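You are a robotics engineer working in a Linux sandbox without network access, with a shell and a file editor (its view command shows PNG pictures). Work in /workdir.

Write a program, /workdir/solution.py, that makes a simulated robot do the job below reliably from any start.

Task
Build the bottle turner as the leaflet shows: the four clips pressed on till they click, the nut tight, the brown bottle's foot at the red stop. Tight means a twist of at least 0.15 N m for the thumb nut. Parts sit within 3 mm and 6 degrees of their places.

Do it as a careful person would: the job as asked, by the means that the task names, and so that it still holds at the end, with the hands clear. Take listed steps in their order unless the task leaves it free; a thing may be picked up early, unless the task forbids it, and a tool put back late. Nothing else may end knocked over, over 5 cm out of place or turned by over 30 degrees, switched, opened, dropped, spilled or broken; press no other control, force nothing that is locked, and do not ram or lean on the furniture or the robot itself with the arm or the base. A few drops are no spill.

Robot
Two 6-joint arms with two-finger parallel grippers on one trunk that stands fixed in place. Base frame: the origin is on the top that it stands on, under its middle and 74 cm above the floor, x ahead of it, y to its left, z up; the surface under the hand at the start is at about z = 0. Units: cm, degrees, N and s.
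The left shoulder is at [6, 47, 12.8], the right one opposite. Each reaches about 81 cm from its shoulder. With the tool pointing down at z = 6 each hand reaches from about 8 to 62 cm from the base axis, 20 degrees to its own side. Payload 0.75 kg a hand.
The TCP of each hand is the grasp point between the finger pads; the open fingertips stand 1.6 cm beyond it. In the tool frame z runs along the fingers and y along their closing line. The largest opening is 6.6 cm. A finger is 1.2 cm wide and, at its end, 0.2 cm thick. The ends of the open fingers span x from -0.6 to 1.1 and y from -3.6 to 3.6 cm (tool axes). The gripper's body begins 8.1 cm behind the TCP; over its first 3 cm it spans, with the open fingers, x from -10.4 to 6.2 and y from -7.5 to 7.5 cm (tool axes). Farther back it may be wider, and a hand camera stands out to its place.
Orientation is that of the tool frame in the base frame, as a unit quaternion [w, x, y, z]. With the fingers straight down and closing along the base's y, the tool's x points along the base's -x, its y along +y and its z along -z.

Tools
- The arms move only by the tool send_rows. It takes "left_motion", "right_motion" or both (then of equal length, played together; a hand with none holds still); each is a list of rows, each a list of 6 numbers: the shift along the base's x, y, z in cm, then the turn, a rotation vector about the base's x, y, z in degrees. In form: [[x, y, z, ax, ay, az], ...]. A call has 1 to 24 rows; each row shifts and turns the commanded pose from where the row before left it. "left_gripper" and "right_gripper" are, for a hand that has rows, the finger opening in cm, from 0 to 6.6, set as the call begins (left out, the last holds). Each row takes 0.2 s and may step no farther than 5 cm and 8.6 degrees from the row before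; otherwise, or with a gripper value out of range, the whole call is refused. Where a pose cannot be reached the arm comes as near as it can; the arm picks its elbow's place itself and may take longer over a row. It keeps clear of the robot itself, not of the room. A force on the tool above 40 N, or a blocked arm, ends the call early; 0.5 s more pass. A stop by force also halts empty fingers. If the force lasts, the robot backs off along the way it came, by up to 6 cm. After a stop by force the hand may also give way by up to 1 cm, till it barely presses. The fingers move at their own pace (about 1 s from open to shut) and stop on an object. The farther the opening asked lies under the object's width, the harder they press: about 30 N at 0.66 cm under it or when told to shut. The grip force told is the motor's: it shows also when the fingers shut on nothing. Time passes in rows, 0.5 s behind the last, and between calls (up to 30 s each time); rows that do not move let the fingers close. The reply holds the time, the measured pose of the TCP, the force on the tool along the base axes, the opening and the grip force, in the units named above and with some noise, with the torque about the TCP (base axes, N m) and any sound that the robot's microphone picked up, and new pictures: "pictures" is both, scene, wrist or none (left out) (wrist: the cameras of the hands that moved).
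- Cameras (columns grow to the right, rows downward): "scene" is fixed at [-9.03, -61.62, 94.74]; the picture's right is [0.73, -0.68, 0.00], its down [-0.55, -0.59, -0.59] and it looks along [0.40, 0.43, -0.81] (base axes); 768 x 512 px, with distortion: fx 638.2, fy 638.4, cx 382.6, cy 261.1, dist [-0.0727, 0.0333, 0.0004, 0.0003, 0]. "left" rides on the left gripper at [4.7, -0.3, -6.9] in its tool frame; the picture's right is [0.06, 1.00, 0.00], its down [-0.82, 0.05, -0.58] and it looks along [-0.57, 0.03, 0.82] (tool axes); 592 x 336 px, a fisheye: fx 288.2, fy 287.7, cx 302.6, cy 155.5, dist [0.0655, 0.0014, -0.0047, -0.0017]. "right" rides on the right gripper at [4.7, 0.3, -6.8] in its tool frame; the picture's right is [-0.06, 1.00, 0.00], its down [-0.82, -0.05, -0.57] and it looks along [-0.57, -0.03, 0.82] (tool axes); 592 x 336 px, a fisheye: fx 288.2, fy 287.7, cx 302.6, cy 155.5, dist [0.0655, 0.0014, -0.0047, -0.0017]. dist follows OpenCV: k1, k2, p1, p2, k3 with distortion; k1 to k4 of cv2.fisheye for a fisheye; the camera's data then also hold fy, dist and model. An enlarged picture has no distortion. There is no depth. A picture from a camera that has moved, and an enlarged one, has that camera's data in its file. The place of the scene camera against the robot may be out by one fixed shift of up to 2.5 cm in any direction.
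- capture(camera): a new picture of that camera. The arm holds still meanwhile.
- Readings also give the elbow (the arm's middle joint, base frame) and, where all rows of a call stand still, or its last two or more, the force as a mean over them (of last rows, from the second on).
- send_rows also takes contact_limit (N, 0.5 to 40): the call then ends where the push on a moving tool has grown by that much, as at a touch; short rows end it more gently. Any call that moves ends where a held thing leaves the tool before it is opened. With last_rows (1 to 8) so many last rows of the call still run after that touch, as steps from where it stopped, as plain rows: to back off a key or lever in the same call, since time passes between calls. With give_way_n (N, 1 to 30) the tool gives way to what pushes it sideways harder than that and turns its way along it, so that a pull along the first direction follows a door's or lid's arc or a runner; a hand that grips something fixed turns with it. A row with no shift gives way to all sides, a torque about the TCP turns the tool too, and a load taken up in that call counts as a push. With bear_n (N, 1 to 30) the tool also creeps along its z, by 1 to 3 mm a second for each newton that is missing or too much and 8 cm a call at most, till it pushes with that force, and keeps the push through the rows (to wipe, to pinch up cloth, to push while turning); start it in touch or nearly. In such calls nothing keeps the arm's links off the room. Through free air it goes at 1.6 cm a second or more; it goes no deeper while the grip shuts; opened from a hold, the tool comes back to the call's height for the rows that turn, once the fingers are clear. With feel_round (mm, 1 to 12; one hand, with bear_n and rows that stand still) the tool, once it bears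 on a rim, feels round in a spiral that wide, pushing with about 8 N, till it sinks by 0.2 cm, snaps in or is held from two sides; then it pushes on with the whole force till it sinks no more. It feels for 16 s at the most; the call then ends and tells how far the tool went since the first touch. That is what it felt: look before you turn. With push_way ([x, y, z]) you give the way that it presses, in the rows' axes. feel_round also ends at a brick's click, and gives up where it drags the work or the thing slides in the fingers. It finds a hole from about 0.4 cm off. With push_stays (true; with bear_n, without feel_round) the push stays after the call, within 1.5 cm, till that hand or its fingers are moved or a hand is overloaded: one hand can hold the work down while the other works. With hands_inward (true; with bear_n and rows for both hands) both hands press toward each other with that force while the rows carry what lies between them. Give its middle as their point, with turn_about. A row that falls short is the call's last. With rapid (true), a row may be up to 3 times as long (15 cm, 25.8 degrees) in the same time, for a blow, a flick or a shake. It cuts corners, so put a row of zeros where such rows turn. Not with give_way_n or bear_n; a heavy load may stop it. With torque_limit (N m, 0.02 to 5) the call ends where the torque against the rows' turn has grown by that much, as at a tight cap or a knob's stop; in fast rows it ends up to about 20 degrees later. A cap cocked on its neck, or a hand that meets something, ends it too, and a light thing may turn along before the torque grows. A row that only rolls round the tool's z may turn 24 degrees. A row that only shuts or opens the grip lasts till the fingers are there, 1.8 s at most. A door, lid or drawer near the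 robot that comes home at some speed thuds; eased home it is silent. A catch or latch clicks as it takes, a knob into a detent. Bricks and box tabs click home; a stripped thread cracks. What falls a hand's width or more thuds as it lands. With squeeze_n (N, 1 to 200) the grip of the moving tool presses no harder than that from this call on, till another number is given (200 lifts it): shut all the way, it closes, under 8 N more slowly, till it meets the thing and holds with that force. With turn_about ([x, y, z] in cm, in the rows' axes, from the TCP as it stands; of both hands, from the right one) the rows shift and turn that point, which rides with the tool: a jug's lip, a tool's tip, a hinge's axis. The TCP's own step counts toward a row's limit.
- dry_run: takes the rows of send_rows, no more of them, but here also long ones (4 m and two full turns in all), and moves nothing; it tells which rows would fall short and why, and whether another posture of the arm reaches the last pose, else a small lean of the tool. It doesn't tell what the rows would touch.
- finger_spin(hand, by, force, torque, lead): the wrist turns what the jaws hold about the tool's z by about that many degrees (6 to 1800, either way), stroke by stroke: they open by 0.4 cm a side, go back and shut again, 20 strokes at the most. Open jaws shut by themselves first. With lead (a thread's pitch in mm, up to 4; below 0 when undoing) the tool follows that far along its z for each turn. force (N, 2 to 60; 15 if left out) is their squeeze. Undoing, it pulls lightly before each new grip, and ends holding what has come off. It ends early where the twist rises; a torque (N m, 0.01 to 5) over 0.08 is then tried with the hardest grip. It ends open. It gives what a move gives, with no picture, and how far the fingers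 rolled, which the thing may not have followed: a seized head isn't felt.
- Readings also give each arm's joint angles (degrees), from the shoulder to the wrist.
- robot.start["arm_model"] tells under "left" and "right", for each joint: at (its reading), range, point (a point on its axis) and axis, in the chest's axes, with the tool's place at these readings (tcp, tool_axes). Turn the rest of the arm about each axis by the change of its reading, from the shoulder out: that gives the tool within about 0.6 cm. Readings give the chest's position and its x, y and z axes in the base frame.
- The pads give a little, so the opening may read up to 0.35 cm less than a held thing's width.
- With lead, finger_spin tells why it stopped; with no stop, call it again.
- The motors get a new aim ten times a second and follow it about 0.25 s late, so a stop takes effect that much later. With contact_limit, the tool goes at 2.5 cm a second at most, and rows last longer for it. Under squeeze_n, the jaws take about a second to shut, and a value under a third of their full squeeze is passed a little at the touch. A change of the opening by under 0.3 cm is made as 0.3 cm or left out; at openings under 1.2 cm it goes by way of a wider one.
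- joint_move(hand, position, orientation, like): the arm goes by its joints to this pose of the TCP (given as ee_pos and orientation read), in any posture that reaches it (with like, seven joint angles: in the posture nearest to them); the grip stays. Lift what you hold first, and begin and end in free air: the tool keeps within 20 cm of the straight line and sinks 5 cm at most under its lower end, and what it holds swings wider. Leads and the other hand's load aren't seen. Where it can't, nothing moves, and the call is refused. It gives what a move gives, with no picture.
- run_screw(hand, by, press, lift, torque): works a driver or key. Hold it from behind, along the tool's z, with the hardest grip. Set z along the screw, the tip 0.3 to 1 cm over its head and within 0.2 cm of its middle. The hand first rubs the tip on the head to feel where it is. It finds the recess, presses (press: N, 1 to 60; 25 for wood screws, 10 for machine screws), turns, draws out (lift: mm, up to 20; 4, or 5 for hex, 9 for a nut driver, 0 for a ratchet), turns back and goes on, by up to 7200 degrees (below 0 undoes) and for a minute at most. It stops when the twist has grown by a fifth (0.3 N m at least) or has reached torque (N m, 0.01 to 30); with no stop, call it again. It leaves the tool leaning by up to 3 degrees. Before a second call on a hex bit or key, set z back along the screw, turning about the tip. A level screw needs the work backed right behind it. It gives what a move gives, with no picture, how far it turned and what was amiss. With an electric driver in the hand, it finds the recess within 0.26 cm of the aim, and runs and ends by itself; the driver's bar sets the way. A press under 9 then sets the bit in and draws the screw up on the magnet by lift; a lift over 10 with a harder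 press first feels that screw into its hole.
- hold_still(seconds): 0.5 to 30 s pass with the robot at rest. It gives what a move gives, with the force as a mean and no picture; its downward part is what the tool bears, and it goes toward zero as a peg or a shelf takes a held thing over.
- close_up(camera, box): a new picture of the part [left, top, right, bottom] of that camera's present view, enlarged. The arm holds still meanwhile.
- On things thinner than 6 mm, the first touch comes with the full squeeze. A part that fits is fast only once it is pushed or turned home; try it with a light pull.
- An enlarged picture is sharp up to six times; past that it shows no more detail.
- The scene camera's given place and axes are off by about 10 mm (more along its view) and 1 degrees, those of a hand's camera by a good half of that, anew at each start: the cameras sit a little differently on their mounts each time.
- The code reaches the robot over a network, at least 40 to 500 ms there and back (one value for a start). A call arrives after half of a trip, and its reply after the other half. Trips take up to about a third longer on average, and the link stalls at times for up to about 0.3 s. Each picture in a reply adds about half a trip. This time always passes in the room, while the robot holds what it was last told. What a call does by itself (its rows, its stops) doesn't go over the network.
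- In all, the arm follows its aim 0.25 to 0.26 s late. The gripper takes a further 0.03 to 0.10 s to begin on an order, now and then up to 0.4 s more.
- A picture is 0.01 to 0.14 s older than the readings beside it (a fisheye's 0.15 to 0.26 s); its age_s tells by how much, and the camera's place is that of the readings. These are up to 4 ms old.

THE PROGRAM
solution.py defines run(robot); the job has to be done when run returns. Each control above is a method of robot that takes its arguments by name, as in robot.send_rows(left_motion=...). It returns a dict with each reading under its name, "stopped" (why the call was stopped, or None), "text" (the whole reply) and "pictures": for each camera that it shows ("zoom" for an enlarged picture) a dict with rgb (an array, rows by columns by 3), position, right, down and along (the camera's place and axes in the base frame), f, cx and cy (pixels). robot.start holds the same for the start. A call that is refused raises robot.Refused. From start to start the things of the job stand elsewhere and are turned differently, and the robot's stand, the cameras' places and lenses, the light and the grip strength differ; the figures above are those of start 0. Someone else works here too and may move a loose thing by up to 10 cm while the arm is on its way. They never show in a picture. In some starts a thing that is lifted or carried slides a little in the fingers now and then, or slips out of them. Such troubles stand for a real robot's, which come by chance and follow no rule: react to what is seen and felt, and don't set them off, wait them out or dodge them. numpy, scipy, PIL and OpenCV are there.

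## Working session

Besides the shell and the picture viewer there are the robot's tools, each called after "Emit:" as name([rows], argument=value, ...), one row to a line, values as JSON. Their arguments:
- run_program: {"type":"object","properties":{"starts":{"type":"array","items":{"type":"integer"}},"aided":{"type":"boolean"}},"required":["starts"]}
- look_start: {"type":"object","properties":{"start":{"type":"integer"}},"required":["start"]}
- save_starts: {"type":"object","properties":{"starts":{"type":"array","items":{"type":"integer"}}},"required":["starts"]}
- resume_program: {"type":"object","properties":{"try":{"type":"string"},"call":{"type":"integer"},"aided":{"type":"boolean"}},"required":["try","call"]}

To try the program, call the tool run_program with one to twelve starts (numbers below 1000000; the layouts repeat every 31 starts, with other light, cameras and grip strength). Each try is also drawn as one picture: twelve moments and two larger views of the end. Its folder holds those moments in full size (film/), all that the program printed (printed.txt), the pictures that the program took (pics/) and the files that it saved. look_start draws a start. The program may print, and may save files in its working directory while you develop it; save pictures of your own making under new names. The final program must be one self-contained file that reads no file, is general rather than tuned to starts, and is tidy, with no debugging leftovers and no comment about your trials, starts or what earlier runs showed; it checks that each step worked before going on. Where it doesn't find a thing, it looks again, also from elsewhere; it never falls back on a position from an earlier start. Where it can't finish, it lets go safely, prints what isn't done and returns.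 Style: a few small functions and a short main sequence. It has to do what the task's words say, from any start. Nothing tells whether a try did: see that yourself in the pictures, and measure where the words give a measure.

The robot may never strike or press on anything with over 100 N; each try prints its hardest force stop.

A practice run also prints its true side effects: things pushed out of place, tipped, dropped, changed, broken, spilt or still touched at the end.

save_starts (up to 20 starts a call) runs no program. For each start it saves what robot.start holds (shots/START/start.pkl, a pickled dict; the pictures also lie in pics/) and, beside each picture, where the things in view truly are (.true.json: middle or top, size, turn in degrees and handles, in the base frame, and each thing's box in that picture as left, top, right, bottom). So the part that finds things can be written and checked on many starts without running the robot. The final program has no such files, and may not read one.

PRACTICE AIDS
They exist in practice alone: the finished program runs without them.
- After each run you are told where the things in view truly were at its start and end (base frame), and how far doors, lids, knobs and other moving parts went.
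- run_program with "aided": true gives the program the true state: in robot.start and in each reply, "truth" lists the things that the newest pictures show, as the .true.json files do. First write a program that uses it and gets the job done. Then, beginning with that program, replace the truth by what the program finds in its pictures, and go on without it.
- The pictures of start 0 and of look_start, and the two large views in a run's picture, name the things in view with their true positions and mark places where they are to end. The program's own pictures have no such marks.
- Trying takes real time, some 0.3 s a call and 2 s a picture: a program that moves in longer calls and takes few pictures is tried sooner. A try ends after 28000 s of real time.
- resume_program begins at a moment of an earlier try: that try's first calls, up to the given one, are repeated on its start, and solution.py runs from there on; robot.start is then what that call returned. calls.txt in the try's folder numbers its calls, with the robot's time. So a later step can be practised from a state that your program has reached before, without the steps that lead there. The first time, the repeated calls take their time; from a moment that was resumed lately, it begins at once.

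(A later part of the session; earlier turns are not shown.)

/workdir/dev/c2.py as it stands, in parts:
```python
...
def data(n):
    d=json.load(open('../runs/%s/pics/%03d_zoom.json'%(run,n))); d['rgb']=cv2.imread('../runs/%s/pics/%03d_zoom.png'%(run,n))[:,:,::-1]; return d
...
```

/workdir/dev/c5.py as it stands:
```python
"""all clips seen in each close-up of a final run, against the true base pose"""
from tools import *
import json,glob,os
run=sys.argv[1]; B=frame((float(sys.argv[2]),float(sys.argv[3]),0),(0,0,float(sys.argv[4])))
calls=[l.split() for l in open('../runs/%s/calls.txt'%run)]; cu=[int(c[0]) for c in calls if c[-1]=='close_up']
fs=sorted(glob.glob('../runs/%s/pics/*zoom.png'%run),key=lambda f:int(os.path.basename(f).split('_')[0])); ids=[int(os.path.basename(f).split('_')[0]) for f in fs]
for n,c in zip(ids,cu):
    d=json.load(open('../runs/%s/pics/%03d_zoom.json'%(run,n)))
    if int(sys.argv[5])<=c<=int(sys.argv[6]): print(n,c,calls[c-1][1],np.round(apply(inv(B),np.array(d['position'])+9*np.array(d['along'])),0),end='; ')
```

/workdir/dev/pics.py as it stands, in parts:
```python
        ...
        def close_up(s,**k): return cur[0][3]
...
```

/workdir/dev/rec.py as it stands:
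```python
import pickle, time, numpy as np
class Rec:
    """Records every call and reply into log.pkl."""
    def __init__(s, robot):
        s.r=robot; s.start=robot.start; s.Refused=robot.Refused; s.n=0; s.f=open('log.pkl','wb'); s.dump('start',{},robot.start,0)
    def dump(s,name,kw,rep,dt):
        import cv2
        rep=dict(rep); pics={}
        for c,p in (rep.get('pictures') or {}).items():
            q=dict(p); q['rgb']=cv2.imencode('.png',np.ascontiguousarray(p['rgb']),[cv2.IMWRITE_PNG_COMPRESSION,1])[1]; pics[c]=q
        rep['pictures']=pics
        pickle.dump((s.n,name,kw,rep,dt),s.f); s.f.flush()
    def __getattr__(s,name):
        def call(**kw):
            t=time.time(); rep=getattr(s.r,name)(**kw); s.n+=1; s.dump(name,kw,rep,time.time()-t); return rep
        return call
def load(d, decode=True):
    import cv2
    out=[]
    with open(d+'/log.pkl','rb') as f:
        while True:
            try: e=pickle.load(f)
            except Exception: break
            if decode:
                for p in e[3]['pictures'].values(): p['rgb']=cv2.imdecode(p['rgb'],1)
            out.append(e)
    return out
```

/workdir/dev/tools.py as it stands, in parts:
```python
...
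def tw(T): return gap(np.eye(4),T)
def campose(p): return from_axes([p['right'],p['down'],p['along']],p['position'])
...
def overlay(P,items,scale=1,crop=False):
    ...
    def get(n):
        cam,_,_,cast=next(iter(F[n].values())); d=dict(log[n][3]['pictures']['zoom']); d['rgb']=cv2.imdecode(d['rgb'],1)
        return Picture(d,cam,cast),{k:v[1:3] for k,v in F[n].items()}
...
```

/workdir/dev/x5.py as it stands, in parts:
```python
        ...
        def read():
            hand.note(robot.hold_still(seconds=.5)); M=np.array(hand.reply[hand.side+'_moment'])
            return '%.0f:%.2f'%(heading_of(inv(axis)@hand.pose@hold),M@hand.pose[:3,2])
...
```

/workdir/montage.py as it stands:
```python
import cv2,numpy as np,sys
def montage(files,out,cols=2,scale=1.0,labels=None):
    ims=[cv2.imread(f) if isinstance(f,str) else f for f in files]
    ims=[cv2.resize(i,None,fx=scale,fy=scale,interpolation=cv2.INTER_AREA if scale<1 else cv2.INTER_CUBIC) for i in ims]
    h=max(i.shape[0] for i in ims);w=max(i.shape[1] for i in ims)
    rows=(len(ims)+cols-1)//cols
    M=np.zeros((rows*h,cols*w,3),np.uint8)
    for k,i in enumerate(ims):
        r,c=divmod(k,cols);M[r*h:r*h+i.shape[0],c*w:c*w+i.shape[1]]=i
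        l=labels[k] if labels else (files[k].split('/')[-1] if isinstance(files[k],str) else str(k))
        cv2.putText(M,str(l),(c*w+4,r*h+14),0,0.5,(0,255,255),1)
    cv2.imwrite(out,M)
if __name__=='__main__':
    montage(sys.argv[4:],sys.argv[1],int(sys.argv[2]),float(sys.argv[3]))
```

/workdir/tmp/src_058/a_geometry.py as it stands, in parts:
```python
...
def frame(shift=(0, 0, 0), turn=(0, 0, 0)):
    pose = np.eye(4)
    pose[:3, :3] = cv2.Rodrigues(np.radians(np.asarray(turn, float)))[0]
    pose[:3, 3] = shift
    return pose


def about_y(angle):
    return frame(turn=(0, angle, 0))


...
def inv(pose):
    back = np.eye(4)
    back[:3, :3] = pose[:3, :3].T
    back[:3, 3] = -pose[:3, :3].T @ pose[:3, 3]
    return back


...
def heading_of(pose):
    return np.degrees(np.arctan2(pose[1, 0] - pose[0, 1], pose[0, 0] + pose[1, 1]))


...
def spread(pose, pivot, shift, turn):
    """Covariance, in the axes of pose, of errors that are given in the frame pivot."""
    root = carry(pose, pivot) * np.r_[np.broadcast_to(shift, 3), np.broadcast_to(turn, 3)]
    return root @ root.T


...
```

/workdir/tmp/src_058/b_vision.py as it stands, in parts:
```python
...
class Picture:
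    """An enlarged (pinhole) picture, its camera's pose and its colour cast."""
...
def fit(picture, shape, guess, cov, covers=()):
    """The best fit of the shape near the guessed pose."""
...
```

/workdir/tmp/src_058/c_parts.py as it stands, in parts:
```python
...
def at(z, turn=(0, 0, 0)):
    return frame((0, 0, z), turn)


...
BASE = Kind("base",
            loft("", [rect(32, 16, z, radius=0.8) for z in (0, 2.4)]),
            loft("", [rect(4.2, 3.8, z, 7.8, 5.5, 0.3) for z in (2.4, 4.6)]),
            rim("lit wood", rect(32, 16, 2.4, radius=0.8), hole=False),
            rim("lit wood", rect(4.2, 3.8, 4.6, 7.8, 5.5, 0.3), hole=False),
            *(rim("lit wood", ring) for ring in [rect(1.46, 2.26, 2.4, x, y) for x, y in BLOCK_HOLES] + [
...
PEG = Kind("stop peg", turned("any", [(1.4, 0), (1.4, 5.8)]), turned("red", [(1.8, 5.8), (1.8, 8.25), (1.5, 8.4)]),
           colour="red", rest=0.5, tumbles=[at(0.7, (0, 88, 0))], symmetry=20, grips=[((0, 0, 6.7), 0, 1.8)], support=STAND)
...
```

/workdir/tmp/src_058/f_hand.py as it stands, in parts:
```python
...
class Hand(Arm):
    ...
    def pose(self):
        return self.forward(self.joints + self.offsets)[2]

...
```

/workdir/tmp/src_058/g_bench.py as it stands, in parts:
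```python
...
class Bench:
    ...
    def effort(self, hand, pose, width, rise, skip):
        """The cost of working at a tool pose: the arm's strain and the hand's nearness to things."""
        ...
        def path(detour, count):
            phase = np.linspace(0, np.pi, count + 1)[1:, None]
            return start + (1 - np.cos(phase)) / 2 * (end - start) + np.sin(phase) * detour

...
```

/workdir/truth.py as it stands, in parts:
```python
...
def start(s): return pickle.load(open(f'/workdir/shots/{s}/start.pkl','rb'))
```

View /workdir/tmp/m.png

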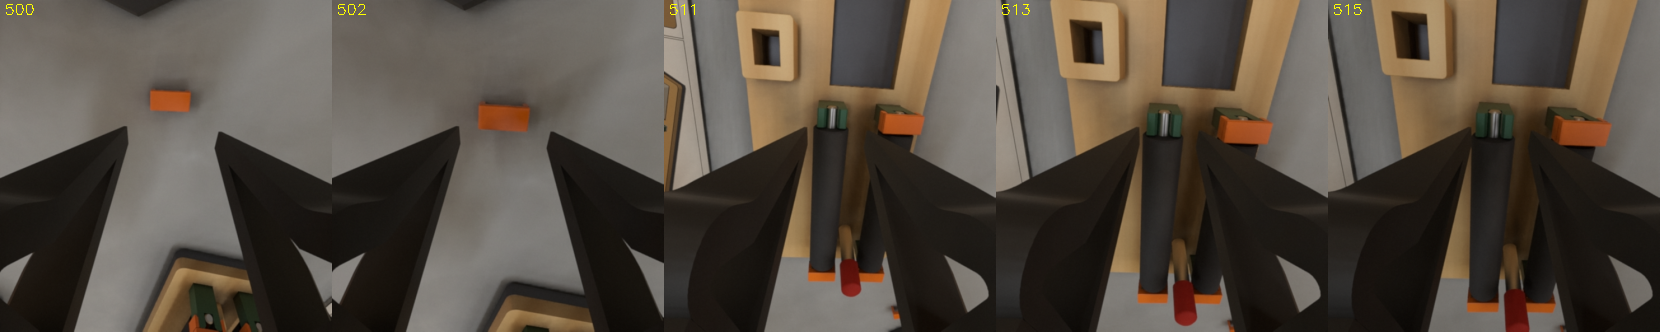

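```bash
cd /workdir/dev && for r in 055_start148 054_start140; do grep JUDGE ../runs/$r/out.txt | grep -oE "(clip|bloc) [^;]*" | tr '\n' ';'; echo; done; cat > c6.py <<'E'
from tools import *
import glob,re
rows=[]
for d in sorted(glob.glob('../runs/05[458]_start*')):
    log=load(d); t=open(d+'/out.txt').read(); by={e[0]:e for e in log}
    for m in re.finditer(r'== take (.*?) (left|right) cost \S+ lean (-?\d+) (\S+) .*\] \S+ (\d+)\n',t):
        name,side,lean,w,n=m.groups(); n=int(n)
        for k in range(n,n+25):
            e=by.get(k)
            if e and e[1]=='send_rows' and e[2].get(side+'_gripper')==0:
                r=e[3]; p=by[k-1][3] if by[k-1][1]=='send_rows' else by[k-2][3]
                rows.append((name,int(lean),float(w),np.linalg.norm(p[side+'_ft_force']),np.linalg.norm(r[side+'_ft_force']),r[side+'_ft_force'][2],r[side+'_finger_force'],r['clock']-p['clock'],d[8:])); break
import pickle; pickle.dump(rows,open('../tmp/c6.pkl','wb'))
for name in sorted({r[0] for r in rows}):
    a=np.array([r[3:8] for r in rows if r[0]==name]); print(name,len(a),'med',np.median(a,0),'max',a.max(0),'min',a.min(0))
for r in sorted(rows,key=lambda r:-r[4])[:14]: print(r[:3],np.array(r[3:8]),r[8])
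E
python3 c6.py
```

```text
bloc 0,-1,0 y0 t0;bloc 0,-0,0 y0 t0;bloc 0,-0,0 y1 t0;bloc 0,1,0 y1 t3;clip 0,2,-0 y1 t3;clip 0,-0,-0 y1 t0;clip 0,-0,-0 y2 t0;
bloc 0,1,0 y0 t0;bloc 0,-1,0 y0 t0;bloc 0,-0,0 y0 t2;bloc 0,1,0 y0 t0;clip 0,1,-0 y1 t2;clip 0,1,-0 y0 t0;clip 0,-1,-0 y0 t0;
bearing block 145 med [ 5.28  7.22  6.3  32.7   1.5 ] max [19.83 14.05 10.9  33.6   1.9 ] min [ 2.44  0.37 -1.4  26.8   1.2 ]
bottle 49 med [ 4.92  7.2   5.7  32.5   1.7 ] max [16.9  14.88 12.6  33.8   2.1 ] min [ 1.37  1.58 -0.4  26.8   1.2 ]
catch pan 39 med [ 5.04  6.9   6.5  32.5   1.7 ] max [10.28 11.04 10.7  33.5   2.1 ] min [ 3.    0.86 -0.5  26.9   1.2 ]
clip 174 med [ 5.51  7.35  6.4  32.8   1.5 ] max [14.59 17.05 16.8  33.7   1.9 ] min [ 3.24  2.02 -1.4  26.8   1.2 ]
hopper 37 med [ 5.19  6.22  5.6  32.6   1.5 ] max [ 9.04 11.23 11.   33.5   2.2 ] min [ 4.14  1.77 -0.5  27.2   1.3 ]
hopper arm 43 med [ 5.6   8.91  6.8  32.8   1.5 ] max [19.97 18.98 15.1  33.3   1.9 ] min [ 2.34  1.67 -1.2  27.    1.2 ]
hopper post 36 med [ 5.06  5.41  4.7  32.7   1.4 ] max [10.21  9.39  8.4  33.4   1.9 ] min [ 3.07  2.34 -0.7  27.6   1.2 ]
roller 73 med [ 4.78  7.12  6.6  32.7   1.5 ] max [13.79 12.66 11.5  33.7   2.1 ] min [ 2.83  1.45 -1.3  26.8   1.2 ]
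stop peg 36 med [ 4.98  5.63  3.3  32.75  1.45] max [23.92 22.34  7.2  33.9   1.8 ] min [ 3.71  1.44 -0.2  27.3   1.2 ]
thumb nut 49 med [ 5.63  8.42  7.7  32.8   1.4 ] max [18.5  16.95 11.5  33.4   2.1 ] min [ 3.81  2.22 -0.9  26.5   1.2 ]
('stop peg', 42, 1.8) [23.92 22.34  0.8  31.8   1.8 ] 055_start146
('hopper arm', 24, 3.0) [18.74 18.98  0.5  32.8   1.6 ] 054_start137
('clip', 12, 2.9) [11.59 17.05  0.2  33.    1.2 ] 058_start160
('thumb nut', 36, 2.5) [18.04 16.95  0.9  29.    1.4 ] 054_start180
('clip', 12, 2.9) [ 5.32 16.82 16.8  33.    1.3 ] 058_start163
('clip', 12, 2.9) [ 5.79 16.76 16.4  33.7   1.4 ] 058_start164
('thumb nut', 29, 2.5) [18.5  16.56  0.2  32.4   1.3 ] 054_start149
('hopper arm', 18, 3.0) [ 6.9  15.84 15.1  32.9   1.4 ] 054_start144
('hopper arm', -24, 3.0) [13.63 15.69 14.2  32.9   1.4 ] 058_start160
('hopper arm', 24, 3.0) [19.97 15.57  2.   32.1   1.9 ] 055_start146
('clip', 6, 2.9) [ 5.35 15.1  14.6  32.9   1.4 ] 055_start152
('clip', 24, 2.9) [12.66 14.96 13.3  32.7   1.4 ] 054_start145
('bottle', 6, 5.8) [ 5.7  14.88 12.6  33.8   1.2 ] 054_start145
('clip', 12, 2.9) [ 5.78 14.64 13.7  32.8   1.5 ] 054_start138
```

```bash
cd /workdir && cp solution.py tmp/solution_059.py && cat > solution.py <<'E'
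def run(robot):
    print(robot.start["text"][:1500])
    for box in ([110, 0, 490, 336],):
        robot.close_up(camera="left", box=box)
    r=robot.hold_still(seconds=1); print(r["left_gripper_width"], r["left_finger_force"], r["left_ft_force"], r["left_ee_pos"])
    robot.close_up(camera="left", box=[110, 0, 490, 336])
E
```

```text
(no output)
```

Emit:
resume_program(try="059_start205", call=462)

```text
start 205: the program ran to its end; ended at 687 s after 3 calls; force stops 2, the hardest at 44 N; side effects: none; picture: runs/060_start205/film.png
truly, at the start (base frame, cm): turner base middle [30.7, 3.3, 2.3], turned -84.0 degrees; bearing block middle [35.7, 40.1, 2.5], turned -118.0 degrees; bearing block middle [38.3, 30.3, 2.5], turned -125.0 degrees; bearing block middle [19.1, 34.8, 2.5], turned -83.0 degrees; bearing block middle [31.7, 29.6, 2.5], turned -78.0 degrees; roller middle [46.3, 38.7, 2.3], turned -103.0 degrees; roller middle [52.5, 37.3, 2.3], turned -103.0 degrees; small brown bottle middle [47.3, -36.6, 3.7], turned -94.0 degrees; stop peg middle [37.0, -21.5, 4.7], turned 90.0 degrees; hopper post middle [36.9, -28.2, 7.2], turned -90.0 degrees; hopper arm middle [26.1, -37.1, 0.6], turned 170.0 degrees; sand hopper middle [36.9, -36.0, 3.7], turned 90.0 degrees; catch pan middle [29.3, -21.7, 1.5], turned -98.0 degrees; bearing clip middle [28.7, 44.3, 0.7], turned -68.0 degrees; bearing clip middle [17.5, 28.1, 0.7], turned -81.0 degrees; bearing clip middle [14.3, 32.7, 0.7], turned -70.0 degrees
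truly, at the end (base frame, cm): turner base middle [30.7, 3.3, 2.3], turned -84.0 degrees; bearing block middle [26.5, -0.6, 3.7], turned 96.0 degrees; bearing block middle [24.9, 16.1, 3.7], turned 95.0 degrees; bearing block middle [30.0, 16.7, 3.7], turned -84.0 degrees; bearing block middle [31.7, -0.1, 3.7], turned -85.0 degrees; roller middle [30.9, 8.2, 5.4], turned 96.0 degrees; roller middle [25.7, 7.8, 5.4], turned 95.0 degrees; small brown bottle middle [47.3, -36.6, 3.7], turned -94.0 degrees; stop peg middle [27.7, 14.0, 5.4], turned -169.0 degrees; hopper post middle [36.9, -28.2, 7.2], turned -90.0 degrees; hopper arm middle [26.1, -37.1, 0.6], turned 170.0 degrees; sand hopper middle [36.9, -36.0, 3.7], turned 90.0 degrees; catch pan middle [29.3, -21.7, 1.5], turned -98.0 degrees; bearing clip middle [26.5, -0.6, 6.0], turned -83.0 degrees; bearing clip middle [24.9, 16.1, 6.0], turned -86.0 degrees; bearing clip middle [14.2, 32.7, 0.7], turned -70.0 degrees
clock: 685.3
left_ee_pos: [14.37, 31.85, 1.55]
left_orientation: [-0.078, 0.577, 0.811, 0.061]
left_ft_force: [-5.8, -3.3, 7.2]
left_mean force: [0.77, 2.51, 26.05]
left_moment: [-0.15, -0.21, -0.03]
left_gripper_width: 2.86
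left_finger_force: 0.0
left_joint angles: [63.3, -9.3, 0.0, 147.2, -2.5, 53.4, -5.9]
left_elbow: [6.49, 46.1, 43.39]
right_ee_pos: [31.82, -39.39, 25.08]
right_orientation: [0.001, -0.111, 0.994, -0.012]
right_ft_force: [0.3, 0.2, -1.3]
right_mean force: [3.79, 1.48, 0.41]
right_moment: [0.1, -0.09, 0.02]
right_gripper_width: 1.55
right_finger_force: 0.0
right_joint angles: [17.4, -16.8, 0.0, 103.3, -1.4, 93.7, 4.6]
right_elbow: [3.2, -47.88, 43.2]
left joints allow a turn about the tool's z of: [170.0, -180.0]
chest position: [-0.0, -0.03, 12.81]
chest axes: [[1.0, 0.0, 0.0001], [0.0, 1.0, 0.0001], [-0.0001, -0.0001, 1.0]]
stops so far: 2, the hardest at 44 N
stopped in row 1 (left hand): the force on the tool passed its limit at 40 N (the readings are from after the stop); the commanded pose is now the measured one
2.93 0.0 [1.1, -1.1, 1.9] [14.39, 31.86, 1.57]
```

```bash
cd /workdir && cat > solution.py <<'E'
import numpy as np
def run(robot):
    print("\n".join(l for l in robot.start["text"].splitlines() if not l.startswith(("right","chest"))))
    robot.close_up(camera="left", box=[200, 40, 400, 240])
    robot.close_up(camera="scene", box=[250, 130, 400, 230])
    r=robot.hold_still(seconds=1); print(r["left_gripper_width"], r["left_ft_force"],r["left_mean force"], r["left_ee_pos"],[l for l in r["text"].splitlines() if "heard" in l])
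    for k in range(8):
        r=robot.send_rows(left_motion=[[0,0,-.15,0,0,0]]+[[0]*6]*3); print(k,r["left_mean force"],r["left_moment"], r["left_ee_pos"],r["stopped"],[l for l in r["text"].splitlines() if "heard" in l])
        if r["stopped"] or "heard" in r["text"]: break
    robot.close_up(camera="left", box=[200, 40, 400, 240])
E
```

```text
(no output)
```

Emit:
resume_program(try="059_start205", call=339)

```text
start 205: the program ran to its end; ended at 528 s after 12 calls; force stops 0; side effects: turner clip1 is still touched; picture: runs/061_start205/film.png
truly, at the start (base frame, cm): turner base middle [30.7, 3.3, 2.3], turned -84.0 degrees; bearing block middle [35.7, 40.1, 2.5], turned -118.0 degrees; bearing block middle [38.3, 30.3, 2.5], turned -125.0 degrees; bearing block middle [19.1, 34.8, 2.5], turned -83.0 degrees; bearing block middle [31.7, 29.6, 2.5], turned -78.0 degrees; roller middle [46.3, 38.7, 2.3], turned -103.0 degrees; roller middle [52.5, 37.3, 2.3], turned -103.0 degrees; small brown bottle middle [47.3, -36.6, 3.7], turned -94.0 degrees; stop peg middle [37.0, -21.5, 4.7], turned 90.0 degrees; hopper post middle [36.9, -28.2, 7.2], turned -90.0 degrees; hopper arm middle [26.1, -37.1, 0.6], turned 170.0 degrees; sand hopper middle [36.9, -36.0, 3.7], turned 90.0 degrees; catch pan middle [29.3, -21.7, 1.5], turned -98.0 degrees; bearing clip middle [28.7, 44.3, 0.7], turned -68.0 degrees; bearing clip middle [17.5, 28.1, 0.7], turned -81.0 degrees; bearing clip middle [14.3, 32.7, 0.7], turned -70.0 degrees
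truly, at the end (base frame, cm): turner base middle [30.7, 3.3, 2.3], turned -84.0 degrees; bearing block middle [26.5, -0.7, 3.7], turned 96.0 degrees; bearing block middle [24.9, 16.0, 3.7], turned 95.0 degrees; bearing block middle [30.1, 16.6, 3.7], turned -85.0 degrees; bearing block middle [31.7, -0.1, 3.7], turned -85.0 degrees; roller middle [30.9, 8.2, 5.4], turned 95.0 degrees; roller middle [25.8, 7.5, 5.5], turned 95.0 degrees; small brown bottle middle [47.3, -36.6, 3.7], turned -94.0 degrees; stop peg middle [27.7, 14.0, 5.4], turned -171.0 degrees; hopper post middle [36.9, -28.2, 7.2], turned -90.0 degrees; hopper arm middle [26.1, -37.1, 0.6], turned 170.0 degrees; sand hopper middle [36.9, -36.0, 3.7], turned 90.0 degrees; catch pan middle [29.3, -21.7, 1.5], turned -98.0 degrees; bearing clip middle [28.7, 44.3, 0.7], turned -68.0 degrees; bearing clip middle [25.0, 15.6, 6.1], turned -85.0 degrees; bearing clip middle [14.3, 32.7, 0.7], turned -70.0 degrees
clock: 515.8
left_ee_pos: [24.75, 15.97, 8.48]
left_orientation: [0.109, 0.673, 0.725, -0.095]
left_ft_force: [-3.7, 5.0, 10.4]
left_moment: [0.18, 0.09, 0.0]
left_gripper_width: 1.57
left_finger_force: 0.1
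left_joint angles: [54.4, -1.1, 0.0, 121.7, 11.4, 45.4, -38.4]
left_elbow: [9.11, 42.6, 42.9]
left joints allow a turn about the tool's z of: [130.0, -210.0]
1.57 [-4.7, 3.9, 10.4] [-4.83, 4.48, 10.43] [24.78, 15.93, 8.48] []
0 [-4.67, 4.9, 13.39] [0.32, 0.14, -0.06] [24.83, 15.91, 8.47] None []
1 [-3.4, 2.71, 15.6] [0.36, 0.32, -0.09] [24.86, 15.86, 8.47] None []
2 [-1.77, 1.85, 21.13] [0.47, 0.29, -0.1] [24.84, 15.71, 8.47] None []
3 [-0.64, -0.94, 24.04] [0.45, 0.36, -0.03] [24.84, 15.68, 8.46] None []
4 [-0.14, -0.87, 25.75] [0.45, 0.34, -0.09] [24.82, 15.65, 8.47] None []
5 [-1.24, -0.32, 28.33] [0.45, 0.37, -0.06] [24.85, 15.58, 8.48] None []
6 [-2.52, 0.04, 28.75] [0.47, 0.35, -0.07] [24.85, 15.54, 8.48] None []
7 [-3.03, 1.89, 30.11] [0.47, 0.38, -0.09] [24.85, 15.43, 8.49] None []
```

```bash
cd /workdir/dev && cat ../src/h_survey.py; ./s.sh 058_start166 "^==|Setback|^held|^in " 160 | grep -B9 -A8 "can't be brought"; python3 c5.py 059_start202 34.2 1.3 -88 150 330
```

```text
# ---------------------------------------------------------------- the survey


FAINT, CLEAR = 0.42, 0.58  # scores of a fit that may be, and of one that surely is, the thing looked for
# x, y, z, heading and lean of the left hand where it looks for things; the right hand's are their mirror image
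OUTLOOKS = [(24, 28, 28, -20, -20), (37, 33, 26, 0, 15), (28, 22, 26, 25, -15), (30, 44, 26, -50, -10), (24, 10, 26, -30, -15),
            (40, 20, 24, 10, 10), (38, 50, 24, 0, 10)]
BASE_OUTLOOKS = [(26, 8, 26, -10, 5), (22, 2, 22, 20, 20), (33, 14, 22, -65, 15), (24, 0, 30, 0, 0), (28, -8, 28, -20, 15),
                 (26, 18, 30, -40, 0)]


def levelled(pose, kind):
    """The pose that a thing of this kind has when it rests there."""
    def upright(rest):
        link = pose @ inv(rest)
        return frame((*link[:2, 3], 0), (0, 0, heading_of(link))) @ rest
    return min(map(upright, kind.rests), key=lambda each: np.linalg.norm(gap(each, pose) * [1, 1, 1, 0.05, 0.05, 0.05]))


def sight(picture, thing, covers, shift, turn, blur=0.4):
    """Fit a thing near where it is thought to be; blur is the doubt in the camera's pose."""
    cov = (spread(thing.pose, frame(thing.pose[:3, 3]), (shift, shift, 0.05), (0.2, 0.2, turn))
           + spread(thing.pose, picture.pose, 0.4 * blur, blur))
    return fit(picture, thing.kind.shape, thing.pose, cov, covers)


def outlook(hand, x, y, z, heading, lean):
    return pointing((x, hand.sign * y, z), hand.sign * heading, lean)


def calibrate(bench, views):
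    """Fit the offsets of all joints, and the base's place, to views of the base."""
    def misses(x):
        base, found = frame((x[0], x[1], 0), (0, 0, x[2])), [x[3:] / np.tile([1, 0.6, 0.5, 2.5, 1, 1.7], 2)]
        for hand, joints, tool in views:
            offsets = x[3:9] if hand.sign > 0 else x[9:]
            found.append(gap(hand.forward(joints + offsets)[2], base @ tool) / np.repeat([0.12, 0.25], 3))
        return np.concatenate(found)

    start = np.r_[gap(np.eye(4), bench.base.pose)[[0, 1, 5]], np.zeros(12)]
    x = least_squares(misses, start, loss="soft_l1", f_scale=2).x
    print("calib", x.round(2), np.abs(misses(x)[12:]).reshape(-1, 6).max(1).round(1))
    bench.base.pose = frame((x[0], x[1], 0), (0, 0, x[2]))
    bench.hands[0].offsets, bench.hands[1].offsets = x[3:9], x[9:]


def park(bench, hand):
    bench.swing(hand, outlook(hand, 32, 39, 25, -15, 0))


def make_way(bench, hand):
    """Park the other hand, unless it already stands high on its own side."""
    for other in bench.hands:
        if other is not hand and (other.sign * other.pose[1, 3] < 27 or other.pose[2, 3] < 22):
            park(bench, other)


def base_sightings(bench, hand, blur):
    """Look for the base from one outlook after another; gives each picture that shows it, and its pose there."""
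    for view in BASE_OUTLOOKS:
        shift = (0, 0, 0) if bench.base.pose is None else bench.base.pose[:3, 3] - [33, 0, 0]
        bench.swing(hand, moved(outlook(hand, *view), shift))
        picture = hand.look()
        found = max(candidates(picture, BASE, picture.fingers, blur, 3, bench.fitted()),
                    key=lambda each: each.share * (each.seen > 300), default=None)
        print("base?", hand.side, found and (round(found.share, 2), round(found.seen), gap(np.eye(4), found.pose)))
        if found and found.share > 0.7 and found.seen > 300:
            yield picture, found.pose


def survey_base(bench):
    """Find the base and the leaflet behind it, and calibrate both arms on the base."""
    views, leaflets = [], []
    for hand in bench.hands:
        bench.swing(hand, outlook(hand, *OUTLOOKS[0]))
    for hand in bench.hands:
        hand.look()
        for picture, base in islice(base_sightings(bench, hand, 2.5), 3):
            views.append((hand, hand.joints, inv(base) @ hand.pose))
            guess = frame((51.5, base[1, 3], 0))
            leaflet = fit(picture, LEAFLET.shape, guess, spread(guess, guess, (2.5, 4, 0.5), (1, 2, 5)), picture.fingers)
            leaflets.append((leaflet.score * leaflet.whole, inv(base) @ leaflet.pose))
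            if bench.base.pose is None:
                bench.base.pose, bench.easel.pose = levelled(base, BASE), guess
        park(bench, hand)
    if len({view[0] for view in views}) < 2:
        raise Setback("the base isn't found")
    calibrate(bench, views)
    bench.easel.pose = levelled(bench.base.pose @ max(leaflets, key=lambda each: each[0])[1], EASEL)
    print("leaflet", [round(each[0], 2) for each in leaflets], gap(np.eye(4), bench.easel.pose))


def scan(bench, picture, kind):
    """Enter the loose things of this kind that the picture shows."""
    things = bench.loose(kind)
    covers = picture.fingers + [each for each in bench.shapes(*things) if not kind.support or each[0] is not kind.support.shape]
    for found in candidates(picture, kind, covers, 0.5, len(things) + 2, fallen=any(thing.fallen for thing in things)):
        score = found.score * min(1, 0.35 + found.whole) - 0.03 * (not is_upright(found.pose))
        points = apply(found.pose, kind.shape.points[::7])
        twins = [thing for thing in things
                 if thing.pose is not None and kind.shape.distance(apply(inv(thing.pose), points)).min() < 0]
        thing = min(twins or things, key=lambda each: each.score)
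        if score > max(thing.score, FAINT):
            thing.pose, thing.score = levelled(found.pose, kind), score
    for thing in things:
        if kind.support and thing.pose is not None and is_ready(thing):
            thing.home = thing.pose


def table_edge(picture, start):
    """How far to the left of this y the picture shows the grey table top, and so no wall."""
    for y in np.arange(start, 80, 0.5):
        line = np.linspace([20, y, 0], [60, y, 0], 40)
        line = line[picture.shows(line, picture.fingers)]
        if len(line) < 6 or np.median(sample(picture.likeness("grey"), picture.project(line))) < 0.5:
            return y
    return 80


def overlook(hand, point, distance):
    """A tool pose from which the hand's camera sees the table round this point."""
    heading = np.degrees(np.arctan2(*(point - hand.shoulder)[1::-1]))
    poses = {lean: pointing((*point[:2], 0), heading, lean) @ at(-distance) for lean in range(-20, 61, 10)}
    return poses[min(poses, key=lambda lean: hand.strain(hand.solve(poses[lean])) + ((lean + 10) / 40) ** 2)]


def search(bench, kinds):
    """Look where lost things last were, then from one outlook after another, till all are clearly seen."""
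    views = []
    for thing in bench.loose(*kinds):
        if thing.pose is None and thing.last_place is not None:
            hand = min(bench.hands, key=lambda each: np.linalg.norm(each.shoulder - thing.last_place))
            views += [(hand, overlook(hand, thing.last_place, distance)) for distance in (20, 28)]
    views += [(hand, outlook(hand, *view)) for view in OUTLOOKS for hand in bench.hands]
    for hand, pose in views:
        if bench.risk(hand, hand.solve(pose)) >= 20:
            continue
        make_way(bench, hand)
        bench.swing(hand, pose, width=OPEN)
        picture = hand.look()
        bench.left_wall = max(bench.left_wall, table_edge(picture, bench.left_wall - 2) - 1.5)
        for kind in kinds:
            if any(thing.score < 0.75 for thing in bench.loose(kind)):
                scan(bench, picture, kind)
        print("scan", hand.side, bench.left_wall, [round(thing.score * 100) for thing in bench.loose(*kinds)])
        if all(thing.score > CLEAR for thing in bench.loose(*kinds)):
            return


def find_base(bench):
    """Look for the base anew, with a hand that is free, and note if it has moved."""
    hand = min(bench.hands, key=lambda each: 100 * bool(each.load) + abs(each.pose[1, 3]))
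    make_way(bench, hand)
    for _, base in islice(base_sightings(bench, hand, 0.5), 1):
        if np.linalg.norm(gap(bench.base.pose, base) * [1, 1, 0, 0, 0, 0.25]) > 0.6:
            bench.shift_base(levelled(base, BASE))
    park(bench, hand)
held .54 .61 396 [.05 .02 -.24 .03 -6.47 .13] [. -.04 -.01 -1.29 -.29 .28]
held .58 .58 367 [-.02 -.02 -.01 .19 -1.24 -.15] 
held .59 .57 367 [-. .01 . -.14 .1 -.02] 
held .55 .54 353 [-.01 -. .01 .1 -.56 .09] 
in [-.02 -.02 .08 -.04 -.9 -.13]
== press left cost 1.9 lean 18 381
== take clip left cost 2.2 lean 24 2.9 4.5 [17.75 25.55 . ] 680.6 394
== insert clip effort .9 404
held .58 .60 260 [.1 . -.15 .08 -6.56 -.25] 
Setback: the clip can't be brought to its place as it is held.
== insert clip effort inf 409
== set down clip [16. -9. .]
held .53 .53 362 [-.01 . -.01 -.11 -.44 .04] 
Setback: the clip needs another grip.
== take clip right cost .9 lean 0 2.9 4.5 [16. -9. .] 424.4 417
== insert clip effort .7 432
held .56 .57 308 [-.12 .02 -.22 .76 -3.93 .29] 
held .60 .59 311 [-. .01 -.01 .66 -.5 .6 ] 
181 150 338.2 [-13.   2.   5.]; 184 153 343.0 [-14.   2.  10.]; 187 156 351.1 [-47.   4.  10.]; 189 158 353.5 [-46.   4.   7.]; 198 166 368.9 [-14.  -3.  10.]; 200 168 371.4 [-14.  -3.   8.]; 202 170 373.5 [-14.  -3.   7.]; 214 181 386.2 [-14.  -3.   5.]; 217 184 391.0 [-14.  -3.  11.]; 224 190 408.7 [27. -3. 13.]; 226 192 411.1 [28. -2. 10.]; 235 200 428.5 [-11.  -2.  14.]; 237 202 431.0 [-11.  -2.  11.]; 239 204 433.1 [-11.  -1.  10.]; 246 211 441.8 [-11.  -2.   9.]; 249 214 445.6 [-11.  -1.  12.]; 252 216 447.9 [-11.  -1.  10.]; 258 222 455.6 [-11.  -1.   9.]; 261 225 459.6 [-11.  -1.  11.]; 263 227 461.7 [-11.  -1.  11.]; 270 234 471.2 [-11.  -1.   9.]; 274 237 475.1 [-11.  -1.  11.]; 276 239 477.3 [-10.  -2.  11.]; 285 248 488.5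 [-10.  -2.   9.]; 288 251 492.5 [-11.  -2.  11.]; 290 253 494.6 [-11.  -1.  11.]; 302 264 509.1 [-11.  -2.   9.]; 305 267 513.0 [-11.  -2.  11.]; 307 269 515.1 [-11.  -1.  10.]; 319 280 529.6 [-11.  -1.   9.]; 322 283 533.9 [-11.  -1.  11.]; 324 285 536.3 [-11.  -1.  10.]; 333 294 547.7 [-11.  -1.   9.]; 336 297 551.7 [-10.  -2.  11.]; 339 299 553.9 [-10.  -2.  11.]; 346 306 562.6 [-10.  -2.   9.]; 349 309 566.6 [-11.  -2.  11.]; 351 311 568.6 [-11.  -2.  10.]; 359 319 578.4 [-11.  -2.   9.]; 362 322 582.4 [-11.  -1.  11.]; 365 324 584.6 [-11.  -1.  10.]; 
```

```bash
cd /workdir/dev && python3 c5.py 059_start202 34.2 1.3 -88 325 400; python3 - <<'E'
import cv2,glob,os
from montage import montage
ns=[226,235,237,239,246,258,270,285,302,319,333,346]
fs=sorted(glob.glob('../runs/059_start202/pics/*zoom.png')); ids=[int(os.path.basename(f).split('_')[0]) for f in fs]
ns+=[n for n in ids if 372<=n<=440][:12]
montage([cv2.imread('../runs/059_start202/pics/%03d_zoom.png'%n)[0:460,66:526] for n in ns],'../tmp/m.png',6,.65,list(map(str,ns)))
E
```

```text
372 331 593.2 [-11.  -1.   9.]; 377 336 607.9 [27. -0. 12.]; 387 345 625.7 [27. -3. 13.]; 389 347 628.1 [27. -2. 10.]; 397 355 645.7 [-11.  -1.  14.]; 399 357 648.3 [-10.  -1.  11.]; 402 359 650.5 [-11.  -1.  11.]; 410 367 661.4 [-11.  -2.   9.]; 413 370 665.2 [-10.  -2.  11.]; 415 372 667.3 [-10.  -1.  10.]; 426 383 681.4 [-10.  -1.   8.]; 430 386 686.0 [-8. -3. 12.]; 436 392 701.9 [-37.  12.   9.]; 438 394 704.3 [-37.  12.   5.]; 
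```

View /workdir/tmp/m.png

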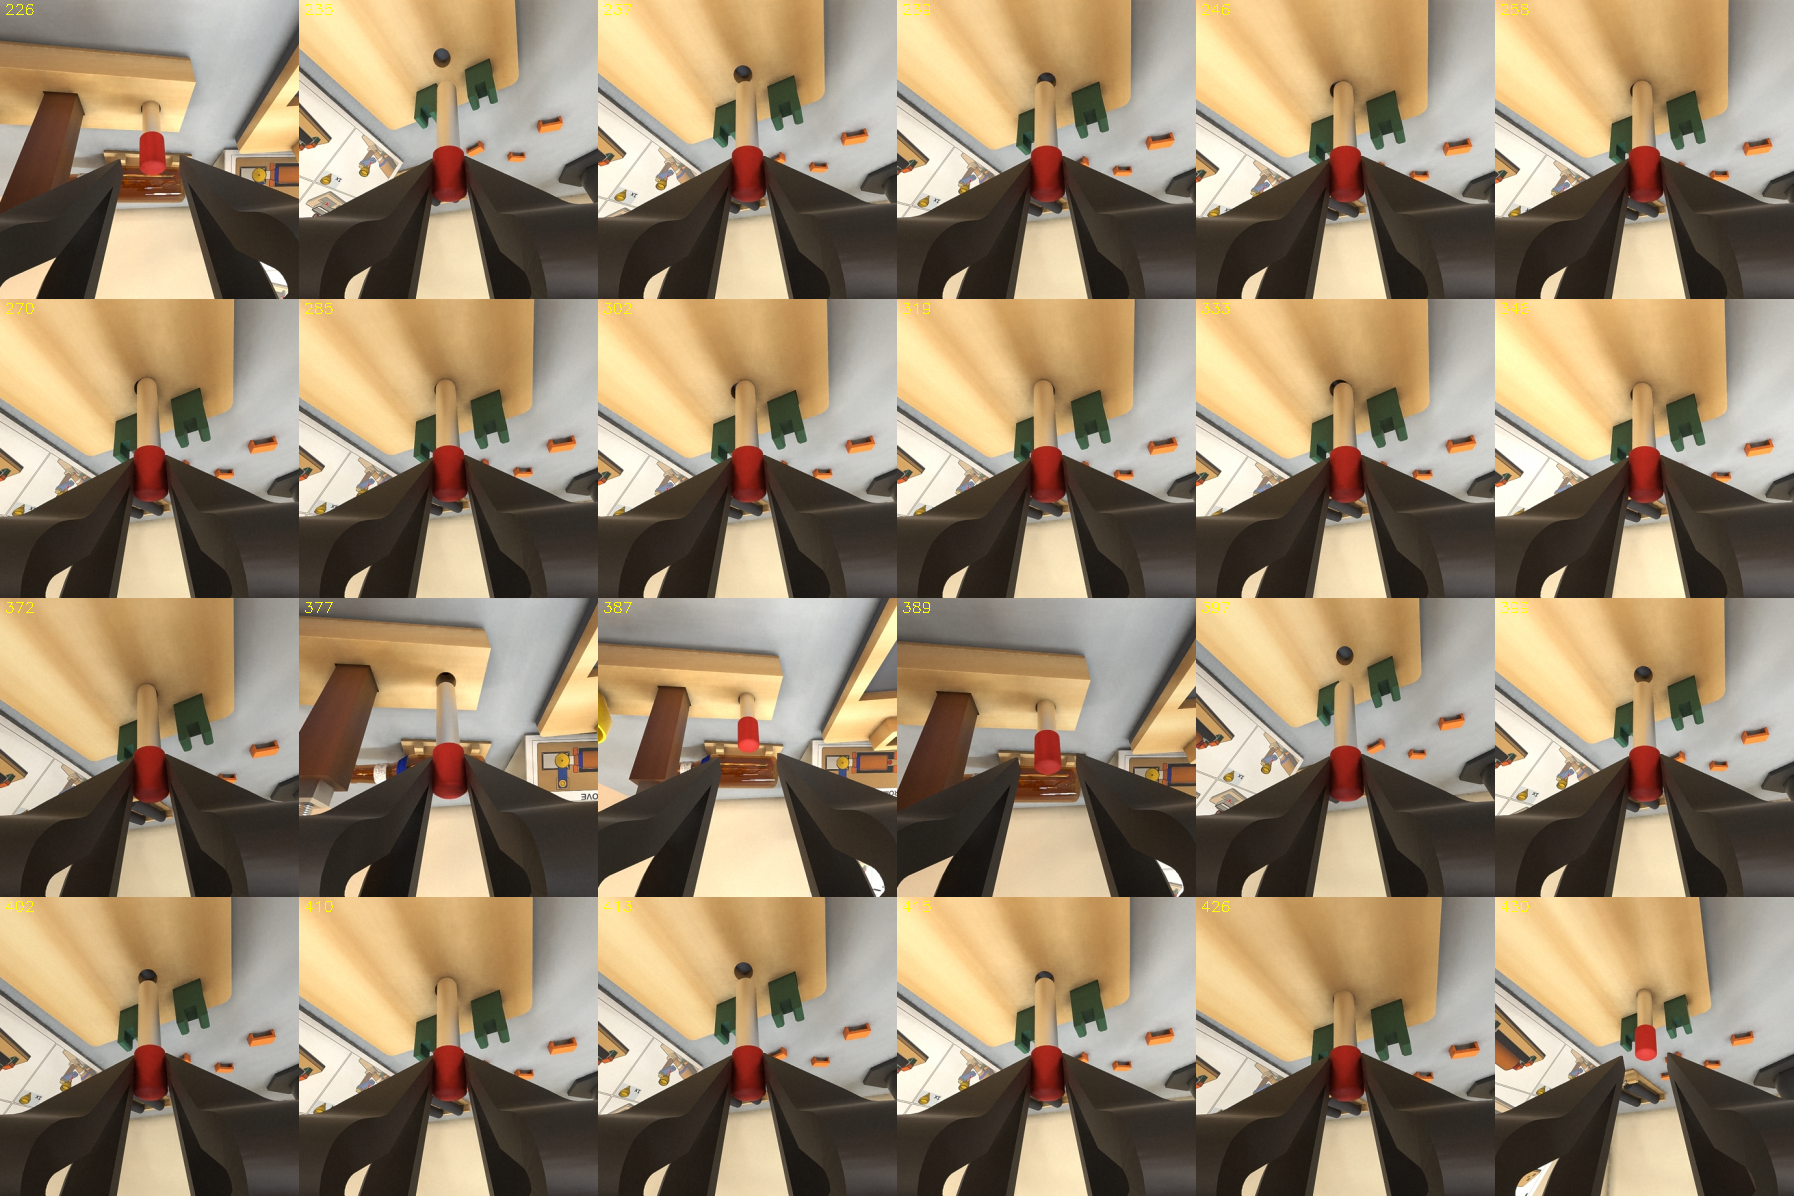

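```bash
cd /workdir/dev && cat > c7.py <<'E'
import glob,re,collections
st=collections.defaultdict(list)
for f in sorted(glob.glob('../runs/05[458]*/out.txt'))+sorted(glob.glob('../runs/04[69]*/out.txt')):
    t=open(f).read()
    for m in re.finditer(r'== insert (.*?) effort.*?(?=\n== (?:take|set|insert|press|tighten)|\Z)',t,re.S):
        st[m.group(1)].append((len(re.findall(r'^in \[',m.group(0),re.M)),f.split('/')[2]))
for k,v in st.items(): print(k,sorted(collections.Counter(n for n,_ in v).items()),[r for n,r in v if n>3])
E
python3 c7.py; cat > c8.py <<'E'
exec(open('c2.py').read().split('for n in nums')[0])
S0=frame((-11,-2,1.2))
for n in nums:
    d=data(n); P=Picture(d,campose(d),cast); P.data=d
    G=B
    for k in range(2): f=fit(P,BASE.shape,G,spread(G,G,.8,3) if k==0 else spread(G,G,.3,1.5)); G=f.pose
    S=G@S0; res=[]; up=(inv(S)@P.pose)[2,3]
    H=frame(S[:3,3],(0,0,heading_of(P.pose@about_y(180))+90))
    for du in np.arange(0,6,.5):
        g=S@at(du); f=fit(P,PEG.shape,g,spread(g,g,.3,(2,2,.1))); res.append((f.score,f.pose))
    res.sort(key=lambda r:-r[0]); s,p=res[0]
    print(n,'base',tw(inv(B)@G),'peg %.2f'%s,tw(inv(S)@p),'tip cam',(inv(P.pose)@p)[:3,3],'hole cam',(inv(P.pose)@S@at(1.2))[:3,3])
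    im=overlay(P,[(BASE.shape,G),(PEG.shape,p)],2); ims.append(im[60:760,340:840])
montage(ims,'../tmp/m.png',4,.85,list(map(str,nums)))
E
python3 c8.py 059_start202 34.2 1.3 -88 235 237 239 246
```

```text
bearing block [(1, 231), (2, 4), (3, 1), (4, 2), (6, 1), (9, 1)] ['054_start136', '058_start163', '046_start122', '049_start132']
stop peg [(1, 42), (2, 10), (3, 6), (5, 1), (7, 1)] ['054_start140', '049_start128']
roller [(0, 2), (1, 120)] []
clip [(0, 19), (1, 237), (2, 3)] []
catch pan [(1, 59), (2, 1)] []
hopper post [(1, 56), (2, 4)] []
bottle [(1, 60)] []
hopper arm [(0, 1), (1, 54), (2, 6), (7, 1), (8, 1)] ['054_start137', '058_start161']
thumb nut [(1, 60), (2, 1)] []
hopper [(1, 57), (2, 4)] []
235 base [ 0.93  0.53 -0.08 -0.97 -1.    0.32] peg 0.71 [-0.15 -0.32  5.37  0.34  0.46  0.  ] tip cam [-0.39 -6.63 11.87] hole cam [ -0.87 -10.37  13.67]
237 base [ 0.91  0.57 -0.09 -0.97 -1.02  0.27] peg 0.72 [-0.04 -0.19  3.09  0.32  0.38  0.  ] tip cam [-0.4  -6.63 11.86] hole cam [-0.64 -8.31 12.72]
239 base [ 0.89  0.51 -0.12 -1.06 -1.06  0.23] peg 0.74 [0.16 0.11 2.3  0.57 0.09 0.  ] tip cam [-0.4  -6.64 11.87] hole cam [-0.26 -7.58 12.45]
246 base [ 0.9   0.62 -0.09 -0.95 -0.98  0.21] peg 0.74 [-0.11 -0.22  1.14  0.27  0.53  0.  ] tip cam [-0.43 -6.61 11.88] hole cam [-0.68 -6.55 11.84]
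```

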